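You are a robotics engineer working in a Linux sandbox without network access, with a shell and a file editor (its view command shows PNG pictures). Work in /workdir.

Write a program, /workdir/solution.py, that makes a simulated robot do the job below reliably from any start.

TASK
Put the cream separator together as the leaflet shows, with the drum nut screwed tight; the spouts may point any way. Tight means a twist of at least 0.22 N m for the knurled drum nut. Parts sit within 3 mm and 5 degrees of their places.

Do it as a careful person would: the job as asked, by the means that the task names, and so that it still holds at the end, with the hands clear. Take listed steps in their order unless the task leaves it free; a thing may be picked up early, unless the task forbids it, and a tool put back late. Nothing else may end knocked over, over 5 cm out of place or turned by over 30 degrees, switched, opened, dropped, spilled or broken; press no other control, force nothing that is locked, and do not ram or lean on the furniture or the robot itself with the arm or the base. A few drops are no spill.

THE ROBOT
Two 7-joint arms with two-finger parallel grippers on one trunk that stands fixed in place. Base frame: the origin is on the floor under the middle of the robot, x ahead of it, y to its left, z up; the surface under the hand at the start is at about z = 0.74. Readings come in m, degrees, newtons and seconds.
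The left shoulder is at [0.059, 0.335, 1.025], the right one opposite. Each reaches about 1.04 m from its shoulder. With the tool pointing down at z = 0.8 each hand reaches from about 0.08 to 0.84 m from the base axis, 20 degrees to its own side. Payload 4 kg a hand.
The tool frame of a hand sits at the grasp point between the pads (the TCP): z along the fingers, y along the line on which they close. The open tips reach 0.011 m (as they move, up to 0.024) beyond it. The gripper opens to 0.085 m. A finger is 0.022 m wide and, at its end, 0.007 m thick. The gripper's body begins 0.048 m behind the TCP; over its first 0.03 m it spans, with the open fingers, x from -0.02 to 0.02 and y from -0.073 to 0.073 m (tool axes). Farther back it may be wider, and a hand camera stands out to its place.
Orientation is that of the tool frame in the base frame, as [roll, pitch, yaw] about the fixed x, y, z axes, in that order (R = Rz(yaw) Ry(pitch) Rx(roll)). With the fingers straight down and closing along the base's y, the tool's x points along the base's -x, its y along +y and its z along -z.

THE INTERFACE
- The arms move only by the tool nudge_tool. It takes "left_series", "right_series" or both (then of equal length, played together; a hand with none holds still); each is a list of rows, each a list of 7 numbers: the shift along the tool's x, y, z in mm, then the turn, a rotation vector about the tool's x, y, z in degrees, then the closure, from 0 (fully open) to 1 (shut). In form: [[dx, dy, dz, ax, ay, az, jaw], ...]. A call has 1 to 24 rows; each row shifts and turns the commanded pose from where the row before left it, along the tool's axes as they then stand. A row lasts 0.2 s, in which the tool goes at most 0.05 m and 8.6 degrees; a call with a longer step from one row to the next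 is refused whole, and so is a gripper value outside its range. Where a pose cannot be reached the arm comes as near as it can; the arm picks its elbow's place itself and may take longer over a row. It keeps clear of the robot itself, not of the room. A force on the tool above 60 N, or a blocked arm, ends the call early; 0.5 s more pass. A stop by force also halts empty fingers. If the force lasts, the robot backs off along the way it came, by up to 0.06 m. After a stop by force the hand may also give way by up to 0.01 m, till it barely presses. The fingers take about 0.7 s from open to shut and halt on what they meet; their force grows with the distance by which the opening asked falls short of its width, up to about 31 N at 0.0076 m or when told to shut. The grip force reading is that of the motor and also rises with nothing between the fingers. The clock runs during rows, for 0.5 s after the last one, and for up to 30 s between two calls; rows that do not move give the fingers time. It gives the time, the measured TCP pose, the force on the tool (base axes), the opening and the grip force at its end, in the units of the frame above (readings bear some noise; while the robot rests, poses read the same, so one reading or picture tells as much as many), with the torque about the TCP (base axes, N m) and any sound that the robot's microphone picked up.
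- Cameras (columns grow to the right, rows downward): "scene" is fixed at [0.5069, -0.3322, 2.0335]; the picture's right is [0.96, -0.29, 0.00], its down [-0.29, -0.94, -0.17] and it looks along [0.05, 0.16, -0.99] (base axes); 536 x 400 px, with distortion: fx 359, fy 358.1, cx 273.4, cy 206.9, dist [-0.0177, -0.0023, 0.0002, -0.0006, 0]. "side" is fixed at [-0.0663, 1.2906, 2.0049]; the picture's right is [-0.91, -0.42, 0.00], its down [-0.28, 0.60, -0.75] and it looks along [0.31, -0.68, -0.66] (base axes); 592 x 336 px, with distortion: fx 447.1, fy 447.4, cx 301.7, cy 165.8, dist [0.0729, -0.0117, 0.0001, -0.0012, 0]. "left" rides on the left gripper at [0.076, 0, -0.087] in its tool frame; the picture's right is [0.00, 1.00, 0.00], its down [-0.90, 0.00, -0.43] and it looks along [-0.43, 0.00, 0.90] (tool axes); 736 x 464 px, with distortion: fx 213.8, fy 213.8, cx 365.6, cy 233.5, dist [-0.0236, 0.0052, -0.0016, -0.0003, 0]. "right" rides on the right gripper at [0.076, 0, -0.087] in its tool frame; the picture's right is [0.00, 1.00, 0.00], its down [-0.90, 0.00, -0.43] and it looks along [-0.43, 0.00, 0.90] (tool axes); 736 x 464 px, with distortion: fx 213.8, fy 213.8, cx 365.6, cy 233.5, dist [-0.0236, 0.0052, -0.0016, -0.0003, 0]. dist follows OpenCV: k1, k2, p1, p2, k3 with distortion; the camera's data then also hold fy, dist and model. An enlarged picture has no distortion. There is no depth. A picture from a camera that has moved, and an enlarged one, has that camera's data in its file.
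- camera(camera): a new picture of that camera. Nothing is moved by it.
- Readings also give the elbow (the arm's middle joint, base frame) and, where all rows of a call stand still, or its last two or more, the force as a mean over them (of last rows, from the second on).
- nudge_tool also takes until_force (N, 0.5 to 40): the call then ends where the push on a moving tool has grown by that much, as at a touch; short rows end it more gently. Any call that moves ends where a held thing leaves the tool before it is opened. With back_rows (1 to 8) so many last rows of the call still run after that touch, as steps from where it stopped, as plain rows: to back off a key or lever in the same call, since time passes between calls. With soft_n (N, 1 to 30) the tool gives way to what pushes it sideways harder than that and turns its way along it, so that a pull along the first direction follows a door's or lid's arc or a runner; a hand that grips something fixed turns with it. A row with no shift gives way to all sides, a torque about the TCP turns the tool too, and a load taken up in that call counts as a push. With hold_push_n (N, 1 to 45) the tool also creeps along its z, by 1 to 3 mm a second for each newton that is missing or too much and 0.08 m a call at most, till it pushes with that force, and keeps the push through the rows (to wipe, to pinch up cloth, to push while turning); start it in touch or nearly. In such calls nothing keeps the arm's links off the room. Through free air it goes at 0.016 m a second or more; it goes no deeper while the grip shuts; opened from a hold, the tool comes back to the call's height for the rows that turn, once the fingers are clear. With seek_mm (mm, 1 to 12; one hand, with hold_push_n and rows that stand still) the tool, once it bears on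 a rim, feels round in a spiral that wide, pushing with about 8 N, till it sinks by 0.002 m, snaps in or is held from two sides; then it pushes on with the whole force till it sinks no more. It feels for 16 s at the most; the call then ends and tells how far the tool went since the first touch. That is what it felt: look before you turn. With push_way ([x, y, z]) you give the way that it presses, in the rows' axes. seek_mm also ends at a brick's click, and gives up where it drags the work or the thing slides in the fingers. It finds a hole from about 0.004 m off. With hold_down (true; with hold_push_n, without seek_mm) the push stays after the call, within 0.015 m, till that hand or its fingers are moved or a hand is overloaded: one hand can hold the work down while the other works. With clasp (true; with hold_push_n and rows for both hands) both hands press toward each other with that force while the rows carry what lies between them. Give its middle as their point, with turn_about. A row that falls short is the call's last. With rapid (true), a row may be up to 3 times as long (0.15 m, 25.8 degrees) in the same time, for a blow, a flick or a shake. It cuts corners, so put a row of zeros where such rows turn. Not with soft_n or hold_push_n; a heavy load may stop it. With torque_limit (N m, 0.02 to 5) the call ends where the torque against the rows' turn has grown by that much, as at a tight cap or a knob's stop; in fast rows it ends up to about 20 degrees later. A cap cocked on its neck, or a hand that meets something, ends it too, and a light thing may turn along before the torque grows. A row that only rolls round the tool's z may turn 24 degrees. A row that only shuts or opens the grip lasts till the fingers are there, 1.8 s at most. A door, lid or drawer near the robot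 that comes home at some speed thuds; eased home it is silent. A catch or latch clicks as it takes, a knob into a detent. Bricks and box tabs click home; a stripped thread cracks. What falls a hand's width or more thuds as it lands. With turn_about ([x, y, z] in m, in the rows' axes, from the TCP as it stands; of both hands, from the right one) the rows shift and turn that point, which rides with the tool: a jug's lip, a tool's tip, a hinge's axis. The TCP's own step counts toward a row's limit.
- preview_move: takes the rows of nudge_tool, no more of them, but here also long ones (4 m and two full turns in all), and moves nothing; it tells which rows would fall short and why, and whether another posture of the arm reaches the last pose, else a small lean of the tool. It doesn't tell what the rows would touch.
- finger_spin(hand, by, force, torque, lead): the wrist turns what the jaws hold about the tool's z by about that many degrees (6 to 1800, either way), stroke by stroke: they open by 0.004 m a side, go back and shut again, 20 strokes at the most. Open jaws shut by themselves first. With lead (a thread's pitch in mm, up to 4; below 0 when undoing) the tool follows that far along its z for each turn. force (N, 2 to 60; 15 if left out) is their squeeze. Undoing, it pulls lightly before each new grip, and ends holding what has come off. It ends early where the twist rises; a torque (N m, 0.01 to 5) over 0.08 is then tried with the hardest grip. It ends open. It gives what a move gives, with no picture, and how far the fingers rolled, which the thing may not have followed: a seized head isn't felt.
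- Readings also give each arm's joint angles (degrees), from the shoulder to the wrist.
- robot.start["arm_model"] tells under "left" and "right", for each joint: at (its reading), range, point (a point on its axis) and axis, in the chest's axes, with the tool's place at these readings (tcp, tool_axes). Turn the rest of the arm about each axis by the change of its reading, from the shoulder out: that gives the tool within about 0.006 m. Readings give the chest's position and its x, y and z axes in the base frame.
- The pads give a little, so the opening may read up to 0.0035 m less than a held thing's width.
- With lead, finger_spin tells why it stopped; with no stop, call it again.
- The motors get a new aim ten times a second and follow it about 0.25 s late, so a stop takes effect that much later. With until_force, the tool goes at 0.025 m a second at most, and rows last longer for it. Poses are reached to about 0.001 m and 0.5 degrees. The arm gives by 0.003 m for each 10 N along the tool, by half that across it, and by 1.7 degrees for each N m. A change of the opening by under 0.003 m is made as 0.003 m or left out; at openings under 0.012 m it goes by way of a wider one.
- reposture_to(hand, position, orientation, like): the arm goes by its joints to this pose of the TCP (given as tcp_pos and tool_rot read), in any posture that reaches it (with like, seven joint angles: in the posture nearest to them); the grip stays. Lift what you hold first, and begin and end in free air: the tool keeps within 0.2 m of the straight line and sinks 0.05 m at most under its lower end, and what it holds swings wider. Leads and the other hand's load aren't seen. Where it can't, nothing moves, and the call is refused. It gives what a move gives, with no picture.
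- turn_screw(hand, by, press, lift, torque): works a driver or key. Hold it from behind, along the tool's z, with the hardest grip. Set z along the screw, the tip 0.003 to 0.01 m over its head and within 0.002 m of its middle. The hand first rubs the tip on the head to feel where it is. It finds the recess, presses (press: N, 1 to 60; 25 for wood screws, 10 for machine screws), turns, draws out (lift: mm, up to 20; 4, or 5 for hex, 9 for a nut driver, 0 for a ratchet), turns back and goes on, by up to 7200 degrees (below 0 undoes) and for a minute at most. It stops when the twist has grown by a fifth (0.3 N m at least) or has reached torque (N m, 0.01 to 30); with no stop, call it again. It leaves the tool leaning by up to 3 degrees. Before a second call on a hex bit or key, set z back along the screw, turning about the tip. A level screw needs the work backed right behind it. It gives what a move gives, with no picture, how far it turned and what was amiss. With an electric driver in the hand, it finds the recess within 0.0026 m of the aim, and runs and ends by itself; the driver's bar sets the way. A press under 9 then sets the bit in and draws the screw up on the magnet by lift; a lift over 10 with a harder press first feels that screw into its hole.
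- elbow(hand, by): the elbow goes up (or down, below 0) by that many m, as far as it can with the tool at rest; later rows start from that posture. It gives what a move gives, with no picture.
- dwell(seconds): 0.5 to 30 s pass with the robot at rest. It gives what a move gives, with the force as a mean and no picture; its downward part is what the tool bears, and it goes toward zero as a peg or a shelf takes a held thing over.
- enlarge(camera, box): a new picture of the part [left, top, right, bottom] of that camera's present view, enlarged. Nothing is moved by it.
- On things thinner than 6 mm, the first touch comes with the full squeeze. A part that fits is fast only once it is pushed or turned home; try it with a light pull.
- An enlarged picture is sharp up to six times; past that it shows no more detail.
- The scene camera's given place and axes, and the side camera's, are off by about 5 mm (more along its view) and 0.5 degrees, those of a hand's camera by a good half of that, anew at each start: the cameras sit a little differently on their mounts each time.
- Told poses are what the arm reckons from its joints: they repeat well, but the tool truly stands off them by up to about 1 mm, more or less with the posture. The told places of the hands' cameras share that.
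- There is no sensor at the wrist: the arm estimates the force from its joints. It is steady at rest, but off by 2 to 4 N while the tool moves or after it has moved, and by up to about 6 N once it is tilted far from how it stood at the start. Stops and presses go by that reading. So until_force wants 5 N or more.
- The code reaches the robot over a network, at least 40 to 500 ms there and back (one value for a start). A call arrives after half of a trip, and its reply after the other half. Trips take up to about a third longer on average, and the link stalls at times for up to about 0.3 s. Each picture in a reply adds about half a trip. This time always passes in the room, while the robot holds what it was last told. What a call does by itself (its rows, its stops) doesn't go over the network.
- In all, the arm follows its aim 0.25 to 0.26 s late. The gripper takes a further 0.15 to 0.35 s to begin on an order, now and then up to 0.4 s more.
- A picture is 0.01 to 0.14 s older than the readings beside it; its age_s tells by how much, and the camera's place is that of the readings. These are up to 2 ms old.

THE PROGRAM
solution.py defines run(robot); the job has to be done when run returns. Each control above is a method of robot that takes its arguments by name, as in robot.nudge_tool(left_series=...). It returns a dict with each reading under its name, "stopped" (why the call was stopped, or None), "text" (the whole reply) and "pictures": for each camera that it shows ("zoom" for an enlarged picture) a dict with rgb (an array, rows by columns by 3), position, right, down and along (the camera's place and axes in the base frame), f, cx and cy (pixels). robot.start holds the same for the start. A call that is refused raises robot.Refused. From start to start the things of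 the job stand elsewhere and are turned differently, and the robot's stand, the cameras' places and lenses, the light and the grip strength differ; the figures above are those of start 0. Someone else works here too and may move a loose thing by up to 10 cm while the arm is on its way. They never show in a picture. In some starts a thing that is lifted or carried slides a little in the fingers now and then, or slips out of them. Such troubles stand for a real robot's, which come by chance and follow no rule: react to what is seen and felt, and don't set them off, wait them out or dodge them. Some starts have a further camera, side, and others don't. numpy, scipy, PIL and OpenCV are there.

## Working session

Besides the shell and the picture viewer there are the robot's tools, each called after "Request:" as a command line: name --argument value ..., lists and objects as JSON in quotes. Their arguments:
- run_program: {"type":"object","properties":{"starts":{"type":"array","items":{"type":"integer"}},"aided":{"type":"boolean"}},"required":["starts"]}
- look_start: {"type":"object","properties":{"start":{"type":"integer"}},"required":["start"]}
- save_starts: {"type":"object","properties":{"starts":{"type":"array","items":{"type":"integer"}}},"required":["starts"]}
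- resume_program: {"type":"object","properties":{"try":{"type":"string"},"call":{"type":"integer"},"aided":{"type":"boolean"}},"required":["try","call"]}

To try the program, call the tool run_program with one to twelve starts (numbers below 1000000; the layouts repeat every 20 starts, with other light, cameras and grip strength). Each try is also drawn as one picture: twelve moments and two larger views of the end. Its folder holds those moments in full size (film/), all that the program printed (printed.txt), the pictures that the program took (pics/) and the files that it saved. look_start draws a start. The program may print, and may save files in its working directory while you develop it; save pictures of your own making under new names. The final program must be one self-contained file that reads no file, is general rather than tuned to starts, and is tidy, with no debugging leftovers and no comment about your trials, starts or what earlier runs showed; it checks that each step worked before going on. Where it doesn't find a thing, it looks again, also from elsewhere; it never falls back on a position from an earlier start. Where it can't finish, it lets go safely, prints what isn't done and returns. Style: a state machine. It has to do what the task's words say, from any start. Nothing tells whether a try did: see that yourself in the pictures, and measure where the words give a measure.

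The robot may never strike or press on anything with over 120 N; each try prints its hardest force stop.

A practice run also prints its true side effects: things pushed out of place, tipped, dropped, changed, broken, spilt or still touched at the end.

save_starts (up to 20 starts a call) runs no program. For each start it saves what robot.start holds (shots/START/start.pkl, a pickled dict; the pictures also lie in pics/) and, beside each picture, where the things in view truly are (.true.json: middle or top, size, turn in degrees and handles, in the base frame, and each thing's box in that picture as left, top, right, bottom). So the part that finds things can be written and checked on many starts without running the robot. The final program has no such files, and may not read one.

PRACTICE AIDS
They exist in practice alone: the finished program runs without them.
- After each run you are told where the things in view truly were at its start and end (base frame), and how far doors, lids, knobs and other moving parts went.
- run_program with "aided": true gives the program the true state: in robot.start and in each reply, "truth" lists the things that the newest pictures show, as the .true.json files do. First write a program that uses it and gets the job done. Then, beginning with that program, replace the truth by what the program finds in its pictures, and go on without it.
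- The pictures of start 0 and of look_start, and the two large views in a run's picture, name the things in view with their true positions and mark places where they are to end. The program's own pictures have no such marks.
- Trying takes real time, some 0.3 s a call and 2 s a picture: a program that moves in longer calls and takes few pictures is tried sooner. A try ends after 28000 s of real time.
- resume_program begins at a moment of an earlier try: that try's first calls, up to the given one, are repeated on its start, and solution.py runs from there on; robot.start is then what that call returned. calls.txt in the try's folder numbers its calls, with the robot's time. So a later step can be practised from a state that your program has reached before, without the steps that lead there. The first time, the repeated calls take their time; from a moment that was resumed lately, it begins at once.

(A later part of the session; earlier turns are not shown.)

```bash
cd /workdir && cat src/20_arm.py src/30_vision.py
```

```text
# ---------------------------------------------------------------- the arms

UPPER_ARM, FOREARM, WRIST_TO_TCP = 0.4208, 0.3143, 0.3095
FULL_OPENING = 0.085
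CAMERA_PLACE = np.array([0.076, 0.0, -0.0866])
CAMERA_AXES = np.array([[0.0, 1.0, 0.0], [-0.9026, 0.0, -0.4305], [-0.4305, 0.0, 0.9026]])


def tip_reach(opening):
    """How far the finger tips reach beyond the TCP."""
    return np.sqrt(0.057 ** 2 - (opening / 2 - 0.006) ** 2) - 0.033


def hand_boxes(opening):
    """Boxes, in the tool frame, round the pads, the gripper's front, and all that is behind it."""
    half, tip = opening / 2 / MM, tip_reach(opening) / MM

    def both_sides(*boxes):
        return [((x0, min(s * y0, s * y1), z0), (x1, max(s * y0, s * y1), z1))
                for (x0, y0, z0), (x1, y1, z1) in boxes for s in (1, -1)]

    pads = both_sides(((-11, half, tip - 7), (11, half + 7, tip)),
                      ((-11, half, tip - 38), (11, half + 13, tip - 7)))
    front = both_sides(((-14, half + 2, tip - 48), (14, half + 22, tip - 38)),
                       ((-19, half, tip - 68), (19, half + 32, tip - 48)))
    front.append(((-20, -40, -70), (20, 40, -48)))
    back = [((-20, -70, -95), (20, 70, -62)), ((-38, -38, -150), (38, 38, -84)),
            ((-55, -20, -120), (-38, 20, -84)), ((38, -13, -120), (98, 13, -83)),
            ((38, -45, -165), (78, 45, -136))]
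    return [np.array(boxes) * MM for boxes in (pads, front, back)]


def hand_points(opening):
    """Points on the pads, and points on the rest of the hand and the wrist."""
    pads, front, back = hand_boxes(opening)
    wrist = [ring(0.04 if z > -0.26 else 0.055, z, 12)[0] for z in np.arange(-0.36, -0.15, 0.02)]
    return (np.vstack([box_points(*box, 0.007) for box in pads]),
            np.vstack([box_points(*box, 0.015) for box in (*front, *back)] + wrist))


class Arm:
    """One arm: its readings, what it can reach, and its moves."""

    def __init__(self, robot, readings, side):
        self.robot, self.readings, self.side = robot, readings, side
        self.outward = 1.0 if side == "left" else -1.0
        model = robot.start["arm_model"][side]
        self.shoulder = np.add(model["point"][1], robot.start["chest position"])
        self.opening, self.load = FULL_OPENING, None
        self.mount, self.wood = np.zeros(6), None
        self.lens = robot.start["pictures"][side]

    def read(self, name):
        return np.array(self.readings[f"{self.side}_{name}"], float)

    @property
    def place(self):
        return self.read("tcp_pos")

    @property
    def axes(self):
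        return Rotation.from_euler("xyz", self.read("tool_rot"), degrees=True).as_matrix()

    @property
    def width(self):
        return float(self.read("grip_width"))

    @property
    def held(self):
        """The load, as a thing in the base frame."""
        return self.load.carried(self.place, self.axes)

    def posture(self, place, axes):
        """Wrist distance and the three wrist angles of poses taken with the elbow up."""
        along = axes[..., 2]
        span = place - WRIST_TO_TCP * along - self.shoulder
        reach = np.linalg.norm(span, axis=-1, keepdims=True)
        out = span / reach
        hinge = unit(np.cross(UP, out))
        run = (UPPER_ARM ** 2 - FOREARM ** 2 + reach ** 2) / (2 * reach)
        rise = np.sqrt(np.maximum(UPPER_ARM ** 2 - run ** 2, 0.0))
        forearm = unit(span - run * out - rise * np.cross(out, hinge))
        pivot = unit(np.cross(forearm, along))
        bend = np.degrees(np.arccos(np.clip((forearm * along).sum(-1), -1, 1)))
        return (reach[..., 0], signed_angle(hinge, pivot, forearm), bend,
                signed_angle(-pivot, axes[..., 1], along))

    def ease(self, place, axes):
        """Room that poses leave to the arm's limits: below 0 none, from 1 on plenty."""
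        reach, twist, bend, roll = self.posture(place, axes)
        ahead = place[..., 0] - WRIST_TO_TCP * axes[..., 0, 2]
        return np.min([(0.728 - reach) / 0.035, (reach - 0.27) / 0.06, (113 - bend) / 12,
                       (bend - 14) / 20, (125 - abs(twist)) / 40, (160 - abs(roll)) / 50,
                       (ahead - 0.17) / 0.08], axis=0)

    def winding(self, place, axes):
        """Heading of the tool, counted from the direction in which the arm reaches."""
        wrist = place - WRIST_TO_TCP * axes[..., 2] - self.shoulder
        return wrap(tool_heading(axes) - heading_of(wrist)), heading_of(wrist)

    def line(self, start, end, step=0.045, angle=8.0):
        """Poses from start (left out) to end, turning the way that the wrist allows."""
        (p0, a0), (p1, a1) = start, end
        (w0, b0), (w1, b1) = self.winding(p0, a0), self.winding(p1, a1)
        sweep = (w1 + b1) - (w0 + b0)
        if abs(wrap(sweep)) < 20:
            sweep = wrap(sweep)
        rest = turn_vector(a0.T @ turn(-sweep * UP) @ a1)
        count = int(np.ceil(max(np.linalg.norm(p1 - p0) / step, 1e-6,
                                np.linalg.norm(sweep * (a0.T @ UP) + rest) / angle,
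                                np.linalg.norm(sweep * (a1.T @ UP) + rest) / angle)))
        share = np.arange(1, count + 1)[:, None] / count
        axes = turn(share * sweep * UP) @ a0 @ turn(share * rest)
        return list(zip(p0 + share * (p1 - p0), axes))

    def row(self, shift=(0, 0, 0), rotation=(0, 0, 0)):
        closure = np.clip(1 - self.opening / FULL_OPENING, 0, 1)
        return [float(v) for v in (*np.divide(shift, MM), *rotation, closure)]

    def rows(self, poses):
        p0, a0, rows = self.place, self.axes, []
        for p1, a1 in poses:
            rows.append(self.row(a0.T @ (p1 - p0), turn_vector(a0.T @ a1)))
            p0, a0 = p1, a1
        return rows

    def call(self, control, **arguments):
        reply = getattr(self.robot, control)(**arguments)
        self.readings.update(reply)
        return reply

    def play(self, rows, **options):
        """Runs rows; returns why they were stopped, or None."""
        for first in range(0, len(rows), 24):
            series = {f"{self.side}_series": rows[first:first + 24]}
            stopped = self.call("nudge_tool", **series, **options)["stopped"]
            if stopped:
                return stopped
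        return None

    def move(self, *waypoints, step=0.045, **options):
        """Goes through (place, axes) waypoints; returns why it was stopped, or None."""
        poses, last = [], (self.place, self.axes)
        for waypoint in waypoints:
            poses += self.line(last, waypoint, step)
            last = waypoint
        return self.play(self.rows(poses), **options)

    def grip(self, opening):
        self.opening = opening
        self.play([self.row()])

    def miss(self, place, axes):
        """How far the tool is from a pose, in metres and degrees."""
        return np.linalg.norm(place - self.place), np.linalg.norm(turn_vector(self.axes.T @ axes))

    def repose(self, place, axes):
        """Goes to a pose by the joints, in the posture with the elbow up."""
        reach, twist, bend, roll = self.posture(place, axes)
        span = place - WRIST_TO_TCP * axes[:, 2] - self.shoulder
        raised = np.arccos(np.clip((UPPER_ARM ** 2 + reach ** 2 - FOREARM ** 2) / (2 * UPPER_ARM * reach), -1, 1))
        flexed = np.arccos(np.clip((reach ** 2 - UPPER_ARM ** 2 - FOREARM ** 2) / (2 * UPPER_ARM * FOREARM), -1, 1))
        like = [-self.outward * heading_of(span), np.degrees(np.arccos(span[2] / reach) - raised), 0.0,
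                np.degrees(flexed), self.outward * twist, bend, self.outward * roll]
        self.call("reposture_to", hand=self.side, position=place.tolist(), like=[float(a) for a in like],
                  orientation=Rotation.from_matrix(axes).as_euler("xyz", degrees=True).tolist())

    def look(self, points=None):
        """An enlarged view that takes in some points, or else all that lies ahead of the fingers."""
        size = np.array(self.lens["rgb"].shape[1::-1])
        if points is None:
            box = [0.213 * size[0], 0, 0.787 * size[0], 0.574 * size[1]]
        else:
            seen = ((points - self.place) @ self.axes - CAMERA_PLACE) @ CAMERA_AXES.T
            pixels = self.lens["f"] * seen[:, :2] / np.maximum(seen[:, 2:], 0.02)
            pixels = np.clip(pixels + [self.lens["cx"], self.lens["cy"]], 0, size)
            low, high = pixels.min(axis=0), pixels.max(axis=0)
            half = size / 2 * np.clip(((high - low + 24) / size).max(), 1 / 4.5, 1.0)
            middle = np.clip((low + high) / 2, half, size - half)
            box = [*(middle - half), *(middle + half)]
        picture = self.robot.enlarge(camera=self.side, box=[int(round(v)) for v in box])["pictures"]["zoom"]
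        pads, front, _ = hand_boxes(self.width)
        return View(picture, self, [self.place + box_points(low - MM, high + MM, 1.0) @ self.axes.T
                                    for low, high in (*pads, *front)])

    def swivel(self):
        """How far the elbow has swung from its highest place."""
        out = unit(self.place - WRIST_TO_TCP * self.axes[:, 2] - self.shoulder)
        elbow = self.read("elbow") - self.shoulder
        top, elbow = UP - out * out[2], elbow - out * (out @ elbow)
        return float(signed_angle(top, elbow, out))


# ---------------------------------------------------------------- seeing

def sample(image, pixels):
    pixels = np.float32(pixels)
    flat = pixels.reshape(-1, pixels.shape[-2], 2)
    return cv2.remap(image, flat, None, cv2.INTER_LINEAR).reshape(*pixels.shape[:-1], -1)


def edge_field(rgb):
    """Strength of the edges in a picture, and their directions as doubled angles."""
    smooth = cv2.GaussianBlur(np.float32(rgb), (0, 0), 0.9)
    dx, dy = cv2.Sobel(smooth, -1, 1, 0, scale=1 / 8), cv2.Sobel(smooth, -1, 0, 1, scale=1 / 8)
    xx, yy, xy = (dx * dx).sum(-1), (dy * dy).sum(-1), (dx * dy).sum(-1)
    power = xx + yy
    floor = 3 * np.median(power[power > 0][::7]) + 6
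    scale = cv2.dilate(power, np.ones((3, 3), np.uint8)) + floor
    return np.sqrt(power), np.dstack([xx - yy, 2 * xy]) / scale[..., None]


class View:
    """An enlarged picture from a hand camera, whose mount is off by the arm's `mount`."""

    def __init__(self, picture, arm, blind=None):
        self.rgb, self.arm = picture["rgb"], arm
        self.told_place = np.array(picture["position"], float)
        self.told_axes = np.array([picture[name] for name in ("right", "down", "along")], float)
        self.focal, self.centre = picture["f"], np.array([picture["cx"], picture["cy"]])
        self.strength, self.field = edge_field(self.rgb)
        self.open = np.zeros(self.rgb.shape[:2], np.uint8)
        self.open[3:-3, 3:-3] = 1
        for corners in blind or ():
            pixels = np.int32(np.clip(self.project(corners), -9000, 9000))
            cv2.fillConvexPoly(self.open, cv2.convexHull(pixels), 0)

    def camera(self, mount=None):
        mount = self.arm.mount if mount is None else mount
        return self.told_place + mount[:3] @ self.told_axes, turn(mount[3:]).T @ self.told_axes

    def project(self, points, mount=None):
        place, axes = self.camera(mount)
        seen = (points - place) @ axes.T
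        return self.centre + self.focal * seen[..., :2] / np.maximum(seen[..., 2:], 0.01)

    def shows(self, points, things=()):
        """Which points are in the picture with none of the things before them."""
        shown = sample(self.open, self.project(points))[:, 0] > 0
        rays = unit(self.camera()[0] - points)
        for thing in things:
            ahead = ((thing.place - points) * rays).sum(-1)
            apart = np.linalg.norm(points + ahead[:, None] * rays - thing.place, axis=-1)
            near = np.flatnonzero(shown & (apart < thing.shape.size))
            steps = np.arange(0, 2 * thing.shape.size, 1.5 * MM)
            steps = np.maximum(ahead[near] - thing.shape.size, 1.5 * MM)[:, None] + steps
            path = thing.to_own(points[near])[:, None] + steps[..., None] * (rays[near] @ thing.axes)[:, None]
            shown[near[thing.shape.holds(path).any(axis=1)]] = False
        return shown

    def edges(self, things, others):
        """Visible edge points of things, and second points a little farther along the edges."""
        starts, ends = [], []
        for thing in things:
            points, directions = thing.shape.edges(thing.to_own(self.camera()[0]))
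            starts.append(thing.to_base(points))
            ends.append(thing.to_base(points + 0.2 * MM * directions))
        starts, ends = np.vstack(starts), np.vstack(ends)
        shown = self.shows(starts, [*things, *others])
        return starts[shown], ends[shown]

    def normals(self, starts, ends):
        along = unit(self.project(ends) - self.project(starts))
        return np.stack([along[..., 1], -along[..., 0]], axis=-1)

    def trace(self, points, normals):
        """The picture's edges next to the points: how far along the normals, and how clear."""
        steps = np.arange(-3.0, 3.1, 0.5)
        pixels = self.project(points)[:, None] + steps[:, None] * normals[:, None]
        strength = sample(self.strength, pixels)[..., 0]
        clear = (sample(self.field, pixels) * doubled(normals)[:, None]).sum(-1)
        before, here, after = strength[:, :-2], strength[:, 1:-1], strength[:, 2:]
        peaks = np.where((here >= before) & (here > after), clear[:, 1:-1], 0.0)
        best = np.arange(len(points)), (peaks * np.exp(-steps[1:-1] ** 2 / 8)).argmax(axis=1)
        bend = np.minimum(before[best] - 2 * here[best] + after[best], -1e-6)
        between = np.clip(0.25 * (before[best] - after[best]) / bend, -0.5, 0.5)
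        return steps[1:-1][best[1]] + between, np.maximum(peaks[best], 0.0)

    def colour(self, points):
        return np.median(sample(self.rgb, self.project(points)), axis=0)


def doubled(normals):
    x, y = normals[..., 0], normals[..., 1]
    return np.stack([x * x - y * y, 2 * x * y], axis=-1)


def displaced(points, moves, pivot, frame):
    """Points after each of the moves: a shift and a turn about the pivot, in the frame's axes."""
    rotations = turn(moves[:, 3:] @ frame.T)
    return pivot + (moves[:, :3] @ frame.T)[:, None] + (points - pivot) @ rotations.transpose(0, 2, 1)


def spread(x=0.0, y=0.0, z=0.0, about_x=0.0, about_y=0.0, about_z=0.0):
    """How far a pose may be off, in mm and degrees."""
    return np.array([x * MM, y * MM, z * MM, about_x, about_y, about_z])


class Sighting:
    """Things laid onto the edges in a view by one common move.

    `things` are the moved ones; `support` is the share of their visible edges that the picture
    confirms, and `count` the number of the confirmed edge points.
    """

    def __init__(self, view, things, others, doubt, pivot=None, frame=np.eye(3)):
        self.view, self.things, self.others = view, list(things), others
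        self.pivot = things[0].place if pivot is None else pivot
        self.doubt, self.frame = doubt, frame
        self.support, self.count, self.total = 0.0, 0, np.zeros(6)
        if self.search():
            self.settle()

    @property
    def thing(self):
        return self.things[0]

    def shift(self, move):
        rotation, self.total = turn(self.frame @ move[3:]), self.total + move
        pivot = self.pivot + self.frame @ move[:3]
        self.things = [Thing(t.shape, pivot + rotation @ (t.place - self.pivot), rotation @ t.axes)
                       for t in self.things]
        self.pivot = pivot

    def search(self):
        """Finds the pose roughly: the best of many random moves breed finer ones."""
        starts, ends = self.view.edges(self.things, self.others)
        if len(starts) < 8:
            return False
        keep = slice(None, None, len(starts) // 150 + 1)
        starts, normals = starts[keep], self.view.normals(starts, ends)[keep]
        probes = self.view.project(displaced(starts, np.diag(self.doubt), self.pivot, self.frame))
        probes = ((probes - self.view.project(starts)) * normals).sum(-1)
        pixels = np.sqrt((probes ** 2).sum(axis=0).mean())
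        random, best, scale = np.random.default_rng(0), np.zeros((1, 6)), 1.2
        while True:
            moves = np.repeat(best, 720 // len(best), axis=0)
            moves = np.vstack([best, moves + random.normal(size=moves.shape) * self.doubt * scale])
            blur = np.clip(0.22 * pixels * scale, 0.6, 6.0)
            field = sample(cv2.GaussianBlur(self.view.field, (0, 0), blur),
                           self.view.project(displaced(starts, moves, self.pivot, self.frame)))
            score = (field * doubled(normals)).sum(-1).mean(-1)
            score *= 1 - 0.01 * ((moves / (self.doubt + 1e-9)) ** 2).sum(-1)
            best = moves[np.argsort(-score)[:24]]
            if pixels * scale < 0.8:
                self.shift(best[0])
                return True
            scale *= 0.55

    def settle(self):
        """Finds the pose finely, by least squares on the nearest edges."""
        starts, ends = self.view.edges(self.things, self.others)
        if len(starts) < 8:
            return
        for width in (3.0, 2.0, 1.5, 1.5, 1.5):
            normals = self.view.normals(starts, ends)
            gaps, clear = self.view.trace(starts, normals)
            pixels = self.view.project(starts)
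            probes = displaced(starts, np.diag(self.doubt) * 0.01, self.pivot, self.frame)
            slopes = 100 * ((self.view.project(probes) - pixels) * normals).sum(-1)
            weights = clear * np.maximum(1 - (gaps / width) ** 2, 0) ** 2
            step = np.linalg.solve((slopes * weights) @ slopes.T + np.eye(6),
                                   slopes @ (weights * gaps) - self.total / (self.doubt + 1e-9))
            move = step * self.doubt
            starts, ends = (displaced(p, move[None], self.pivot, self.frame)[0] for p in (starts, ends))
            self.shift(move)
        found = (clear > 0.4) & (abs(gaps) < 1.3)
        self.support, self.count = float(found.mean()), int(found.sum())
        self.points, self.normals = starts[found] - self.thing.place, normals[found]
        self.targets = ((pixels * normals).sum(-1) + gaps)[found]
```

```bash
cd /workdir && cat src/35_find.py src/40_plan.py
```

```text
FIELD = np.array([[0.15, -0.85], [1.15, 0.65]])
# Lowest and highest tint of each paint, counted from that of the table's wood.
PAINTS = {"red": ((0.5, -9), (9, 9)), "orange": ((0.25, -9), (0.95, 0.1)),
          "yellow": ((-0.35, -9), (0.25, -0.2)), "brass": ((-0.4, -9), (0.6, -0.07)),
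          "wood": ((-0.2, -0.2), (0.2, 0.25)), "grey": ((-0.65, 0.15), (0.0, 0.9)),
          "blue": ((-9, 0.7), (-0.55, 9))}


class Plan:
    """A view redrawn as a map of the plane at a height; rows run along x and columns along y."""
    CELL = 1.5 * MM

    def __init__(self, view, height=TABLE):
        self.view, self.height, self.eye = view, height, view.camera()[0]
        place, axes = view.camera()
        corners = np.array([[0, 0], [1, 0], [0, 1], [1, 1]]) * view.rgb.shape[1::-1]
        rays = unit(np.c_[(corners - view.centre) / view.focal, np.ones(4)] @ axes)
        ends = place[:2] + rays[:, :2] * (place[2] - height) / np.maximum(-rays[:, 2:], 0.3)
        self.corner = np.maximum(ends.min(axis=0), FIELD[0] - 0.1)
        size = np.maximum((np.minimum(ends.max(axis=0), FIELD[1] + 0.1) - self.corner) / self.CELL, 9)
        pixels = view.project(self.point(np.indices(size.astype(int)).transpose(1, 2, 0)))
        self.rgb = cv2.remap(view.rgb, np.float32(pixels), None, cv2.INTER_LINEAR,
                             borderMode=cv2.BORDER_REPLICATE)
        self.open = sample(view.open, pixels)[..., 0]
        self.field = edge_field(self.rgb)[1] * self.open[..., None]

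    def point(self, cells):
        flat = self.corner + cells * self.CELL
        return np.concatenate([flat, np.full_like(flat[..., :1], self.height)], axis=-1)

    def peaks(self, score, least, apart):
        size = int(apart / self.CELL) | 1
        top = (score >= cv2.dilate(score, np.ones((size, size), np.uint8))) & (score > least)
        cells = np.argwhere(top)
        return cells[np.argsort(-score[top])]

    def round_things(self, shape, rise, most):
        """Likely places of a shape that stands `rise` over the plane."""
        score = np.zeros(self.open.shape, np.float32)
        nadir = (self.eye[:2] - self.corner) / self.CELL
        for radius, height in shape.circles:
            scale = 1 / (1 - (rise + height) / (self.eye[2] - self.height))
            cells = radius * scale / self.CELL
            row, column = np.indices((2 * int(cells + 3) + 1,) * 2) - int(cells + 3)
            band = np.exp(-(np.hypot(row, column) - cells) ** 2 / 1.5)
            kernel = doubled(unit(np.dstack([column, row]))) * (band / band.sum())[..., None]
            match = sum(cv2.filter2D(self.field[..., k], -1, kernel[..., k],
                                     borderType=cv2.BORDER_CONSTANT) for k in range(2))
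            warp = np.c_[np.eye(2) * scale, nadir[::-1] * (1 - scale)]
            score += cv2.warpAffine(cv2.dilate(match, np.ones((3, 3), np.uint8)), warp,
                                    match.shape[::-1], flags=cv2.INTER_LINEAR | cv2.WARP_INVERSE_MAP)
        score = cv2.GaussianBlur(score / len(shape.circles), (0, 0), 1.0)
        return [self.point(cell) + rise * UP for cell in self.peaks(score, 0.17, 0.03)[:most]]

    def stencil(self, image, inside, outside, headings, least):
        """Scores, places and headings at which an image is high inside a pattern and low outside."""
        half = int(abs(np.vstack([inside, outside])).max() * 1.45 / self.CELL) + 2
        image, scores = np.float32(np.where(self.open, image, 0.5)), []
        for heading in headings:
            kernel = np.zeros((2 * half + 1,) * 2, np.float32)
            for points, weight in ((inside, 1.0), (outside, -1.0)):
                cells = np.round(points @ turn(heading * UP)[:2, :2].T / self.CELL).astype(int) + half
                np.add.at(kernel, tuple(cells.T), weight / len(points))
            scores.append(cv2.filter2D(image, -1, kernel) * self.open)
        best, which = np.max(scores, axis=0), np.argmax(scores, axis=0)
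        return [(best[tuple(cell)], self.point(cell), headings[which[tuple(cell)]])
                for cell in self.peaks(best, least, 0.1)[:3]]


def patch(x0, x1, y0, y1):
    """Points all over a rectangle that is given in mm."""
    return np.mgrid[x0:x1 + 0.1:1.5, y0:y1 + 0.1:1.5].reshape(2, -1).T * MM


def tint(rgb):
    """Redness and blueness of colours, whatever their brightness."""
    light = np.log(np.float32(rgb) + 8)
    return light[..., ::2] - light[..., 1:2]


def has_paint(view, thing):
    radius, height, name = thing.shape.paint
    points = thing.to_base(ring(radius * MM, height * MM, 24)[0])
    points = points[view.shows(points, [thing])]
    if len(points) < 4:
        return False
    colour = tint(view.colour(points)) - view.arm.wood
    return bool(np.all((colour > PAINTS[name][0]) & (colour < PAINTS[name][1])))


def merit(sighting):
    return sighting.count * (sighting.support - 0.6)


def sight_round_things(plan, shape, rises, others=()):
    """All sightings in a plan of an upright shape that stands at one of some heights."""
    sightings = []
    for rise in rises:
        for place in plan.round_things(shape, rise, 12 if shape is DISC else 3):
            if np.all((place[:2] > FIELD[0]) & (place[:2] < FIELD[1])):
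                seen = Sighting(plan.view, [Thing(shape, place)], others, spread(1.5, 1.5, 2))
                whole = len(shape.edges(seen.thing.to_own(plan.eye))[0])
                if (seen.support > 0.68 and seen.count > 0.4 * whole
                        and has_paint(plan.view, seen.thing)):
                    seen.height = place[2]
                    sightings.append(seen)
    return sightings


def lying_tap(middle, heading):
    """The tap on the table, where it rests on collar and head; `heading` is from head to tip."""
    along = unit(-level(heading) - 0.055 * UP)
    across = unit(np.cross(along, UP))
    place = np.array([*middle[:2], TABLE + 9.6 * MM]) - TAP_MIDDLE * along
    return Thing(TAP, place, np.stack([np.cross(across, along), across, along], axis=1))


def sight_taps(view, others=()):
    """All sightings of the lying tap, a dark T on a lighter ground."""
    plan, sightings = Plan(view, TABLE + 10 * MM), []
    light = np.float32(plan.rgb.max(axis=-1))
    dark = np.clip(1.6 - 2 * light / (np.median(light[plan.open > 0]) + 1), 0, 1)
    inside = np.vstack([patch(-59, -45, -19, 19), patch(-43, 58, -3, 3), patch(40, 56, -6, 6)])
    outside = np.vstack([patch(-33, 30, 12, 18), patch(-33, 30, -18, -12), patch(-72, -69, -19, 19)])
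    for score, middle, heading in plan.stencil(dark, inside, outside, np.arange(0, 360, 8), 0.5):
        seen = Sighting(view, [lying_tap(middle, heading)], others, spread(2, 2, about_z=3), middle)
        seen.support = (seen.support + 2 * score) / 3 + 0.05
        if seen.support > 0.72 and seen.count > 45:
            sightings.append(seen)
    return sightings


def with_nozzle_found(view, thing):
    """A spout turned so that its nozzle lies on the strip that is least like wood."""
    tip = thing.shape.boxes[0, 1, 0] / MM
    inside = patch(70, tip - 4, -8, 8)
    outside = np.vstack([patch(74, tip, 21, 24), patch(74, tip, -24, -21)])
    turns = turn(np.arange(0, 360, 3)[:, None] * UP)

    def unlike_wood(flat):
        points = thing.place + np.c_[flat, np.full(len(flat), 0.014)] @ turns.transpose(0, 2, 1)
        pixels = view.project(points)
        unlike = np.linalg.norm(tint(sample(view.rgb, pixels)) - view.arm.wood, axis=-1)
        return np.where(sample(view.open, pixels)[..., 0], np.minimum(unlike, 0.4), 0.15).mean(axis=1)

    score = unlike_wood(inside) - unlike_wood(outside)
    return Thing(thing.shape, thing.place, turns[score.argmax()]), score.max()


def wood_tint(plans):
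    """The commonest warm tint in some plans."""
    tints = np.vstack([tint(plan.rgb[plan.open > 0][::5]) for plan in plans])
    counts, reds, blues = np.histogram2d(*tints.T, bins=45, range=[[0, 0.9], [-1.2, -0.3]])
    red, blue = np.unravel_index(cv2.GaussianBlur(counts, (0, 0), 1.5).argmax(), counts.shape)
    return np.array([reds[red], blues[blue]]) + 0.01


def sight_leaflet(view):
    """The leaflet, found by the pale strip along its foot; None if the view doesn't show it."""
    plan = Plan(view)
    pale = np.clip((tint(plan.rgb) - view.arm.wood) @ [-0.5, 1.0] / 0.45, 0, 1)
    ends = np.vstack([patch(2, 14, 222, 280), patch(2, 14, -280, -222)])
    outside = np.vstack([patch(-14, -3, -205, 205), ends, ends, ends])
    for _, place, heading in plan.stencil(pale, patch(2, 14, -205, 205), outside,
                                          np.arange(-30, 31, 2), 0.62):
        return Thing(LEAFLET, place, turn(heading * UP) @ turn([0, 30, 0]))
    return None


def apart(a, b):
    return float(np.linalg.norm((a.place - b.place)[:2]))


def sort_out(sightings):
    """Groups the sightings by thing, best first, and drops those whose room a better one takes."""
    groups, kept = [], []
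    for seen in sorted(sightings, key=merit, reverse=True):
        for group in groups:
            if group[0].thing.shape is seen.thing.shape and apart(group[0].thing, seen.thing) < 0.015:
                group.append(seen)
                break
        else:
            groups.append([seen])
    for group in sorted(groups, key=lambda group: -sum(map(merit, group))):
        thing, rivals = group[0].thing, [other[0].thing for other in kept]
        if sum(rival.shape is thing.shape for rival in rivals) < max(ORDER.count(thing.shape), 1) and all(
                apart(thing, rival) > 0.7 * (thing.shape.radius + rival.shape.radius) for rival in rivals):
            kept.append(group)
    return kept


def calibrate(arm, groups):
    """Finds how a hand camera sits, from groups of sightings of one resting thing each."""
    groups = [[s for s in group if s.view.arm is arm] for group in groups]
    groups = [group for group in groups if group]
    views = list({id(s.view): s.view for group in groups for s in group}.values())
    doubt = np.r_[spread(3, 3, 3, 0.3, 0.3, 0.3), np.tile([0.5 * MM], 3 * len(views)),
                  np.tile([0.02, 0.02, 0.5 * MM], len(groups))]
    normal, right = np.eye(len(doubt)), np.zeros(len(doubt))
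    for number, group in enumerate(groups):
        for seen in group:
            points = seen.points + [*group[0].thing.place[:2], seen.height]

            def misses(change):
                pixels = seen.view.project(points + change[6:], change[:6])
                return seen.targets - (pixels * seen.normals).sum(-1)

            now = misses(np.zeros(9))
            slopes = np.array([(now - misses(step)) / 1e-4 for step in np.eye(9) * 1e-4])
            own = np.r_[0:6, 6 + 3 * views.index(seen.view) + np.arange(3),
                        6 + 3 * (len(views) + number) + np.arange(3)]
            slopes = np.vstack([slopes, slopes[6:]]) * doubt[own, None]
            normal[np.ix_(own, own)] += slopes @ slopes.T
            right[own] += slopes @ now
    arm.mount = (np.linalg.solve(normal, right) * doubt)[:6]
# ---------------------------------------------------------------- planning

class Terrain:
    """The heights of what stands on the table, and the walls behind it and to its right."""
    CELL = 2 * MM
    CORNER = np.array([-0.1, -1.1])

    def __init__(self, things, walls):
        self.heights, self.grown = np.full((750, 1000), TABLE, np.float32), {}
        for thing in things:
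            cloud = thing.to_base(thing.shape.cloud)
            np.maximum.at(self.heights, self.cells(cloud), np.float32(cloud[:, 2]))
        self.walls = walls

    def cells(self, points):
        cells = np.int32((points[..., :2] - self.CORNER) / self.CELL)
        return np.clip(cells[..., 0], 0, 749), np.clip(cells[..., 1], 0, 999)

    def lack(self, points, beside, below):
        """By how much each set of points must rise to keep these margins, given in mm."""
        if beside not in self.grown:
            size = 2 * round(beside * MM / self.CELL) + 1
            self.grown[beside] = cv2.dilate(self.heights, cv2.getStructuringElement(cv2.MORPH_ELLIPSE, (size, size)))
        return (self.grown[beside][self.cells(points)] + below * MM - points[..., 2]).max(axis=-1)

    def walled(self, points):
        return ((points[..., 0] > self.walls[0]) | (points[..., 1] < self.walls[1])).any(axis=-1)


def posed(points, places, axes):
    return places[..., None, :] + points @ np.swapaxes(axes, -1, -2)


def burden(arm, terrain, places, axes, openings, headroom, drop=0.0):
    """How awkward tool poses are (infinitely so if impossible), and by how much they must rise.

    The pads are at the first opening and the rest at the second. The arm has to reach
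    `headroom` higher as well, and a pose may rise by `drop` to come clear.
    """
    ease = np.minimum(arm.ease(places, axes), arm.ease(places + headroom * UP, axes))
    cost, rise, near = np.full(len(places), np.inf), np.zeros(len(places)), ease > 0
    if near.any():
        pads = posed(hand_points(openings[0])[0], places[near], axes[near])
        body = posed(hand_points(openings[1])[1], places[near], axes[near])
        lack = np.maximum(np.maximum(terrain.lack(pads, 2, 1), terrain.lack(body, 4, 3)), 0)
        tight = 0.4 * (terrain.lack(pads, 8, 1) > lack + MM) + 0.8 * (terrain.lack(body, 14, 9) > lack)
        roll = arm.posture(places[near], axes[near])[3]
        value = tight + 40 * lack + 3 * (1 - np.minimum(ease[near], 1)) ** 2 + (roll / 130) ** 2
        cost[near] = np.where((lack > drop + 0.3 * MM) | terrain.walled(body), np.inf, value)
        rise[near] = lack
    return cost, rise


class Grip:
    """How a shape is taken. All arguments are in mm.

    The pads close to `width` on the point at `height`, which is on the axis or else on the wall
    at radius `rim`. They reach up to `depth` past that point but stay above `floor`, and open
    by `gap` to come and go. The part may be let go up to `drop` over its seat. From `entry`
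    over its seat on, it has to be lined up exactly.
    """

    def __init__(self, width, height, floor, depth, gap, entry, rim=0, drop=0):
        self.width, self.height, self.floor, self.depth, self.entry, self.rim, self.drop = (
            np.array([width, height, floor, depth, entry, rim, drop]) * MM)
        self.opening = min((width + gap) * MM, FULL_OPENING)
        self.loose = min(self.opening, self.width + 10 * MM)

    def loads(self, shape):
        """The ways to hold the upright shape: its pose in the tool frame, and the tool's lean."""
        for lean in (0, 10, 20, 30, 40, 50, 58, -10, -20):
            axes, angle = attitude(0, lean), np.radians(abs(lean))
            depth = min(self.depth, (self.height - self.floor - 0.011 * np.sin(angle)) / np.cos(angle))
            if depth < 2.5 * MM:
                continue
            for side in (-1, 1) if self.rim else (0,):
                place = (self.height * UP + side * self.rim * axes[:, 1]
                         + (depth - tip_reach(self.width)) * axes[:, 2])
                yield Thing(shape, np.zeros(3)).seen_from(place, axes), lean


GRIPS = {
    DRUM_BASE: Grip(16, height=62, floor=40, depth=16, gap=24, entry=9),
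    DISTRIBUTOR: Grip(23, height=38, floor=20, depth=15, gap=20, entry=83),
    DISC: Grip(57, height=0.5, floor=-11, depth=6, gap=16, entry=42, drop=30),
    PARTING_CONE: Grip(57, height=0.5, floor=-11, depth=6, gap=16, entry=16, drop=20),
    HOOD: Grip(75, height=33, floor=18, depth=8, gap=10, entry=18),
    NUT: Grip(33.5, height=12, floor=2, depth=10, gap=18, entry=14),
    SKIM_SPOUT: Grip(4.5, height=29, floor=19, depth=8, gap=8.5, entry=7, rim=62.5),
    CREAM_SPOUT: Grip(4.5, height=28, floor=13, depth=12, gap=9.5, entry=7, rim=62),
    CHAMBER: Grip(4.5, height=61, floor=42, depth=14, gap=14, entry=7, rim=62),
    FLOAT: Grip(52, height=14, floor=4, depth=8, gap=16, entry=6, drop=4),
    BOWL: Grip(4.5, height=89, floor=66, depth=16, gap=20, entry=7, rim=98),
    TAP: Grip(42, height=112.4, floor=0, depth=0, gap=18, entry=18),
}
HEADINGS = np.arange(-180.0, 180.0, 5.0)


class Move:
    """A way to bring a part to a goal: the arm, the load, and the tool's axes at both ends."""

    def __init__(self, cost, arm, load, take, put):
        self.cost, self.arm, self.load, self.take, self.put = cost, arm, load, take, put


def upright_moves(arm, part, goal, terrains, sweep):
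    """The best move for each way of holding an upright part.

    At the goal the hand must be free to turn by `sweep` to both sides.
    """
    grip = GRIPS[part.shape]
    for load, lean in grip.loads(part.shape):
        axes = attitude(HEADINGS, lean)
        offsets = axes @ load.place
        take, _ = burden(arm, terrains[0], part.place - offsets, axes, (grip.opening,) * 2, 0.08)
        if np.isinf(take).all():
            continue
        put, _ = burden(arm, terrains[1], goal - offsets, axes, (grip.width + 4 * MM, grip.loose),
                        terrains[2] + 0.015 - goal[2], grip.drop)
        span = int(sweep / 5)
        put = np.max([np.roll(put, k) for k in range(-span, span + 1)], axis=0)
        total = take[:, None] + put + abs(wrap(HEADINGS[:, None] - HEADINGS)) / 400
        first, second = np.unravel_index(total.argmin(), total.shape)
        yield Move(total[first, second] + abs(lean) / 50 + 0.3 * (lean < 0), arm, load, axes[first], axes[second])


def route(arm, terrain, place, axes):
    """Waypoints from the tool to over a pose, along the lowest arch that clears everything."""
    poses = [(arm.place, arm.axes), *arm.line((arm.place, arm.axes), (place, axes), 0.04, 7.5)]
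    points = np.vstack([*hand_points(arm.opening), *hand_points(arm.width)])
    if arm.load:
        points = np.vstack([points, arm.load.to_base(arm.load.shape.probe)])
    places, turns = np.array([p for p, _ in poses]), np.array([a for _, a in poses])
    between = (places[1:] + places[:-1]) / 2
    need = places[:, 2] + terrain.lack(posed(points, places, turns), 16, 14)
    middle = between[:, 2] + np.maximum(terrain.lack(posed(points, between, turns[1:]), 16, 14),
                                        terrain.lack(posed(points, between, turns[:-1]), 16, 14))
    steps = np.max([need[:-1], need[1:], middle], axis=0)
    need = np.max([np.r_[steps, 0], np.r_[0, steps], places[:, 2]], axis=0)
    places[:, 2] = np.minimum(np.maximum.accumulate(need), np.maximum.accumulate(need[::-1])[::-1])
    return list(zip(places, turns))
```

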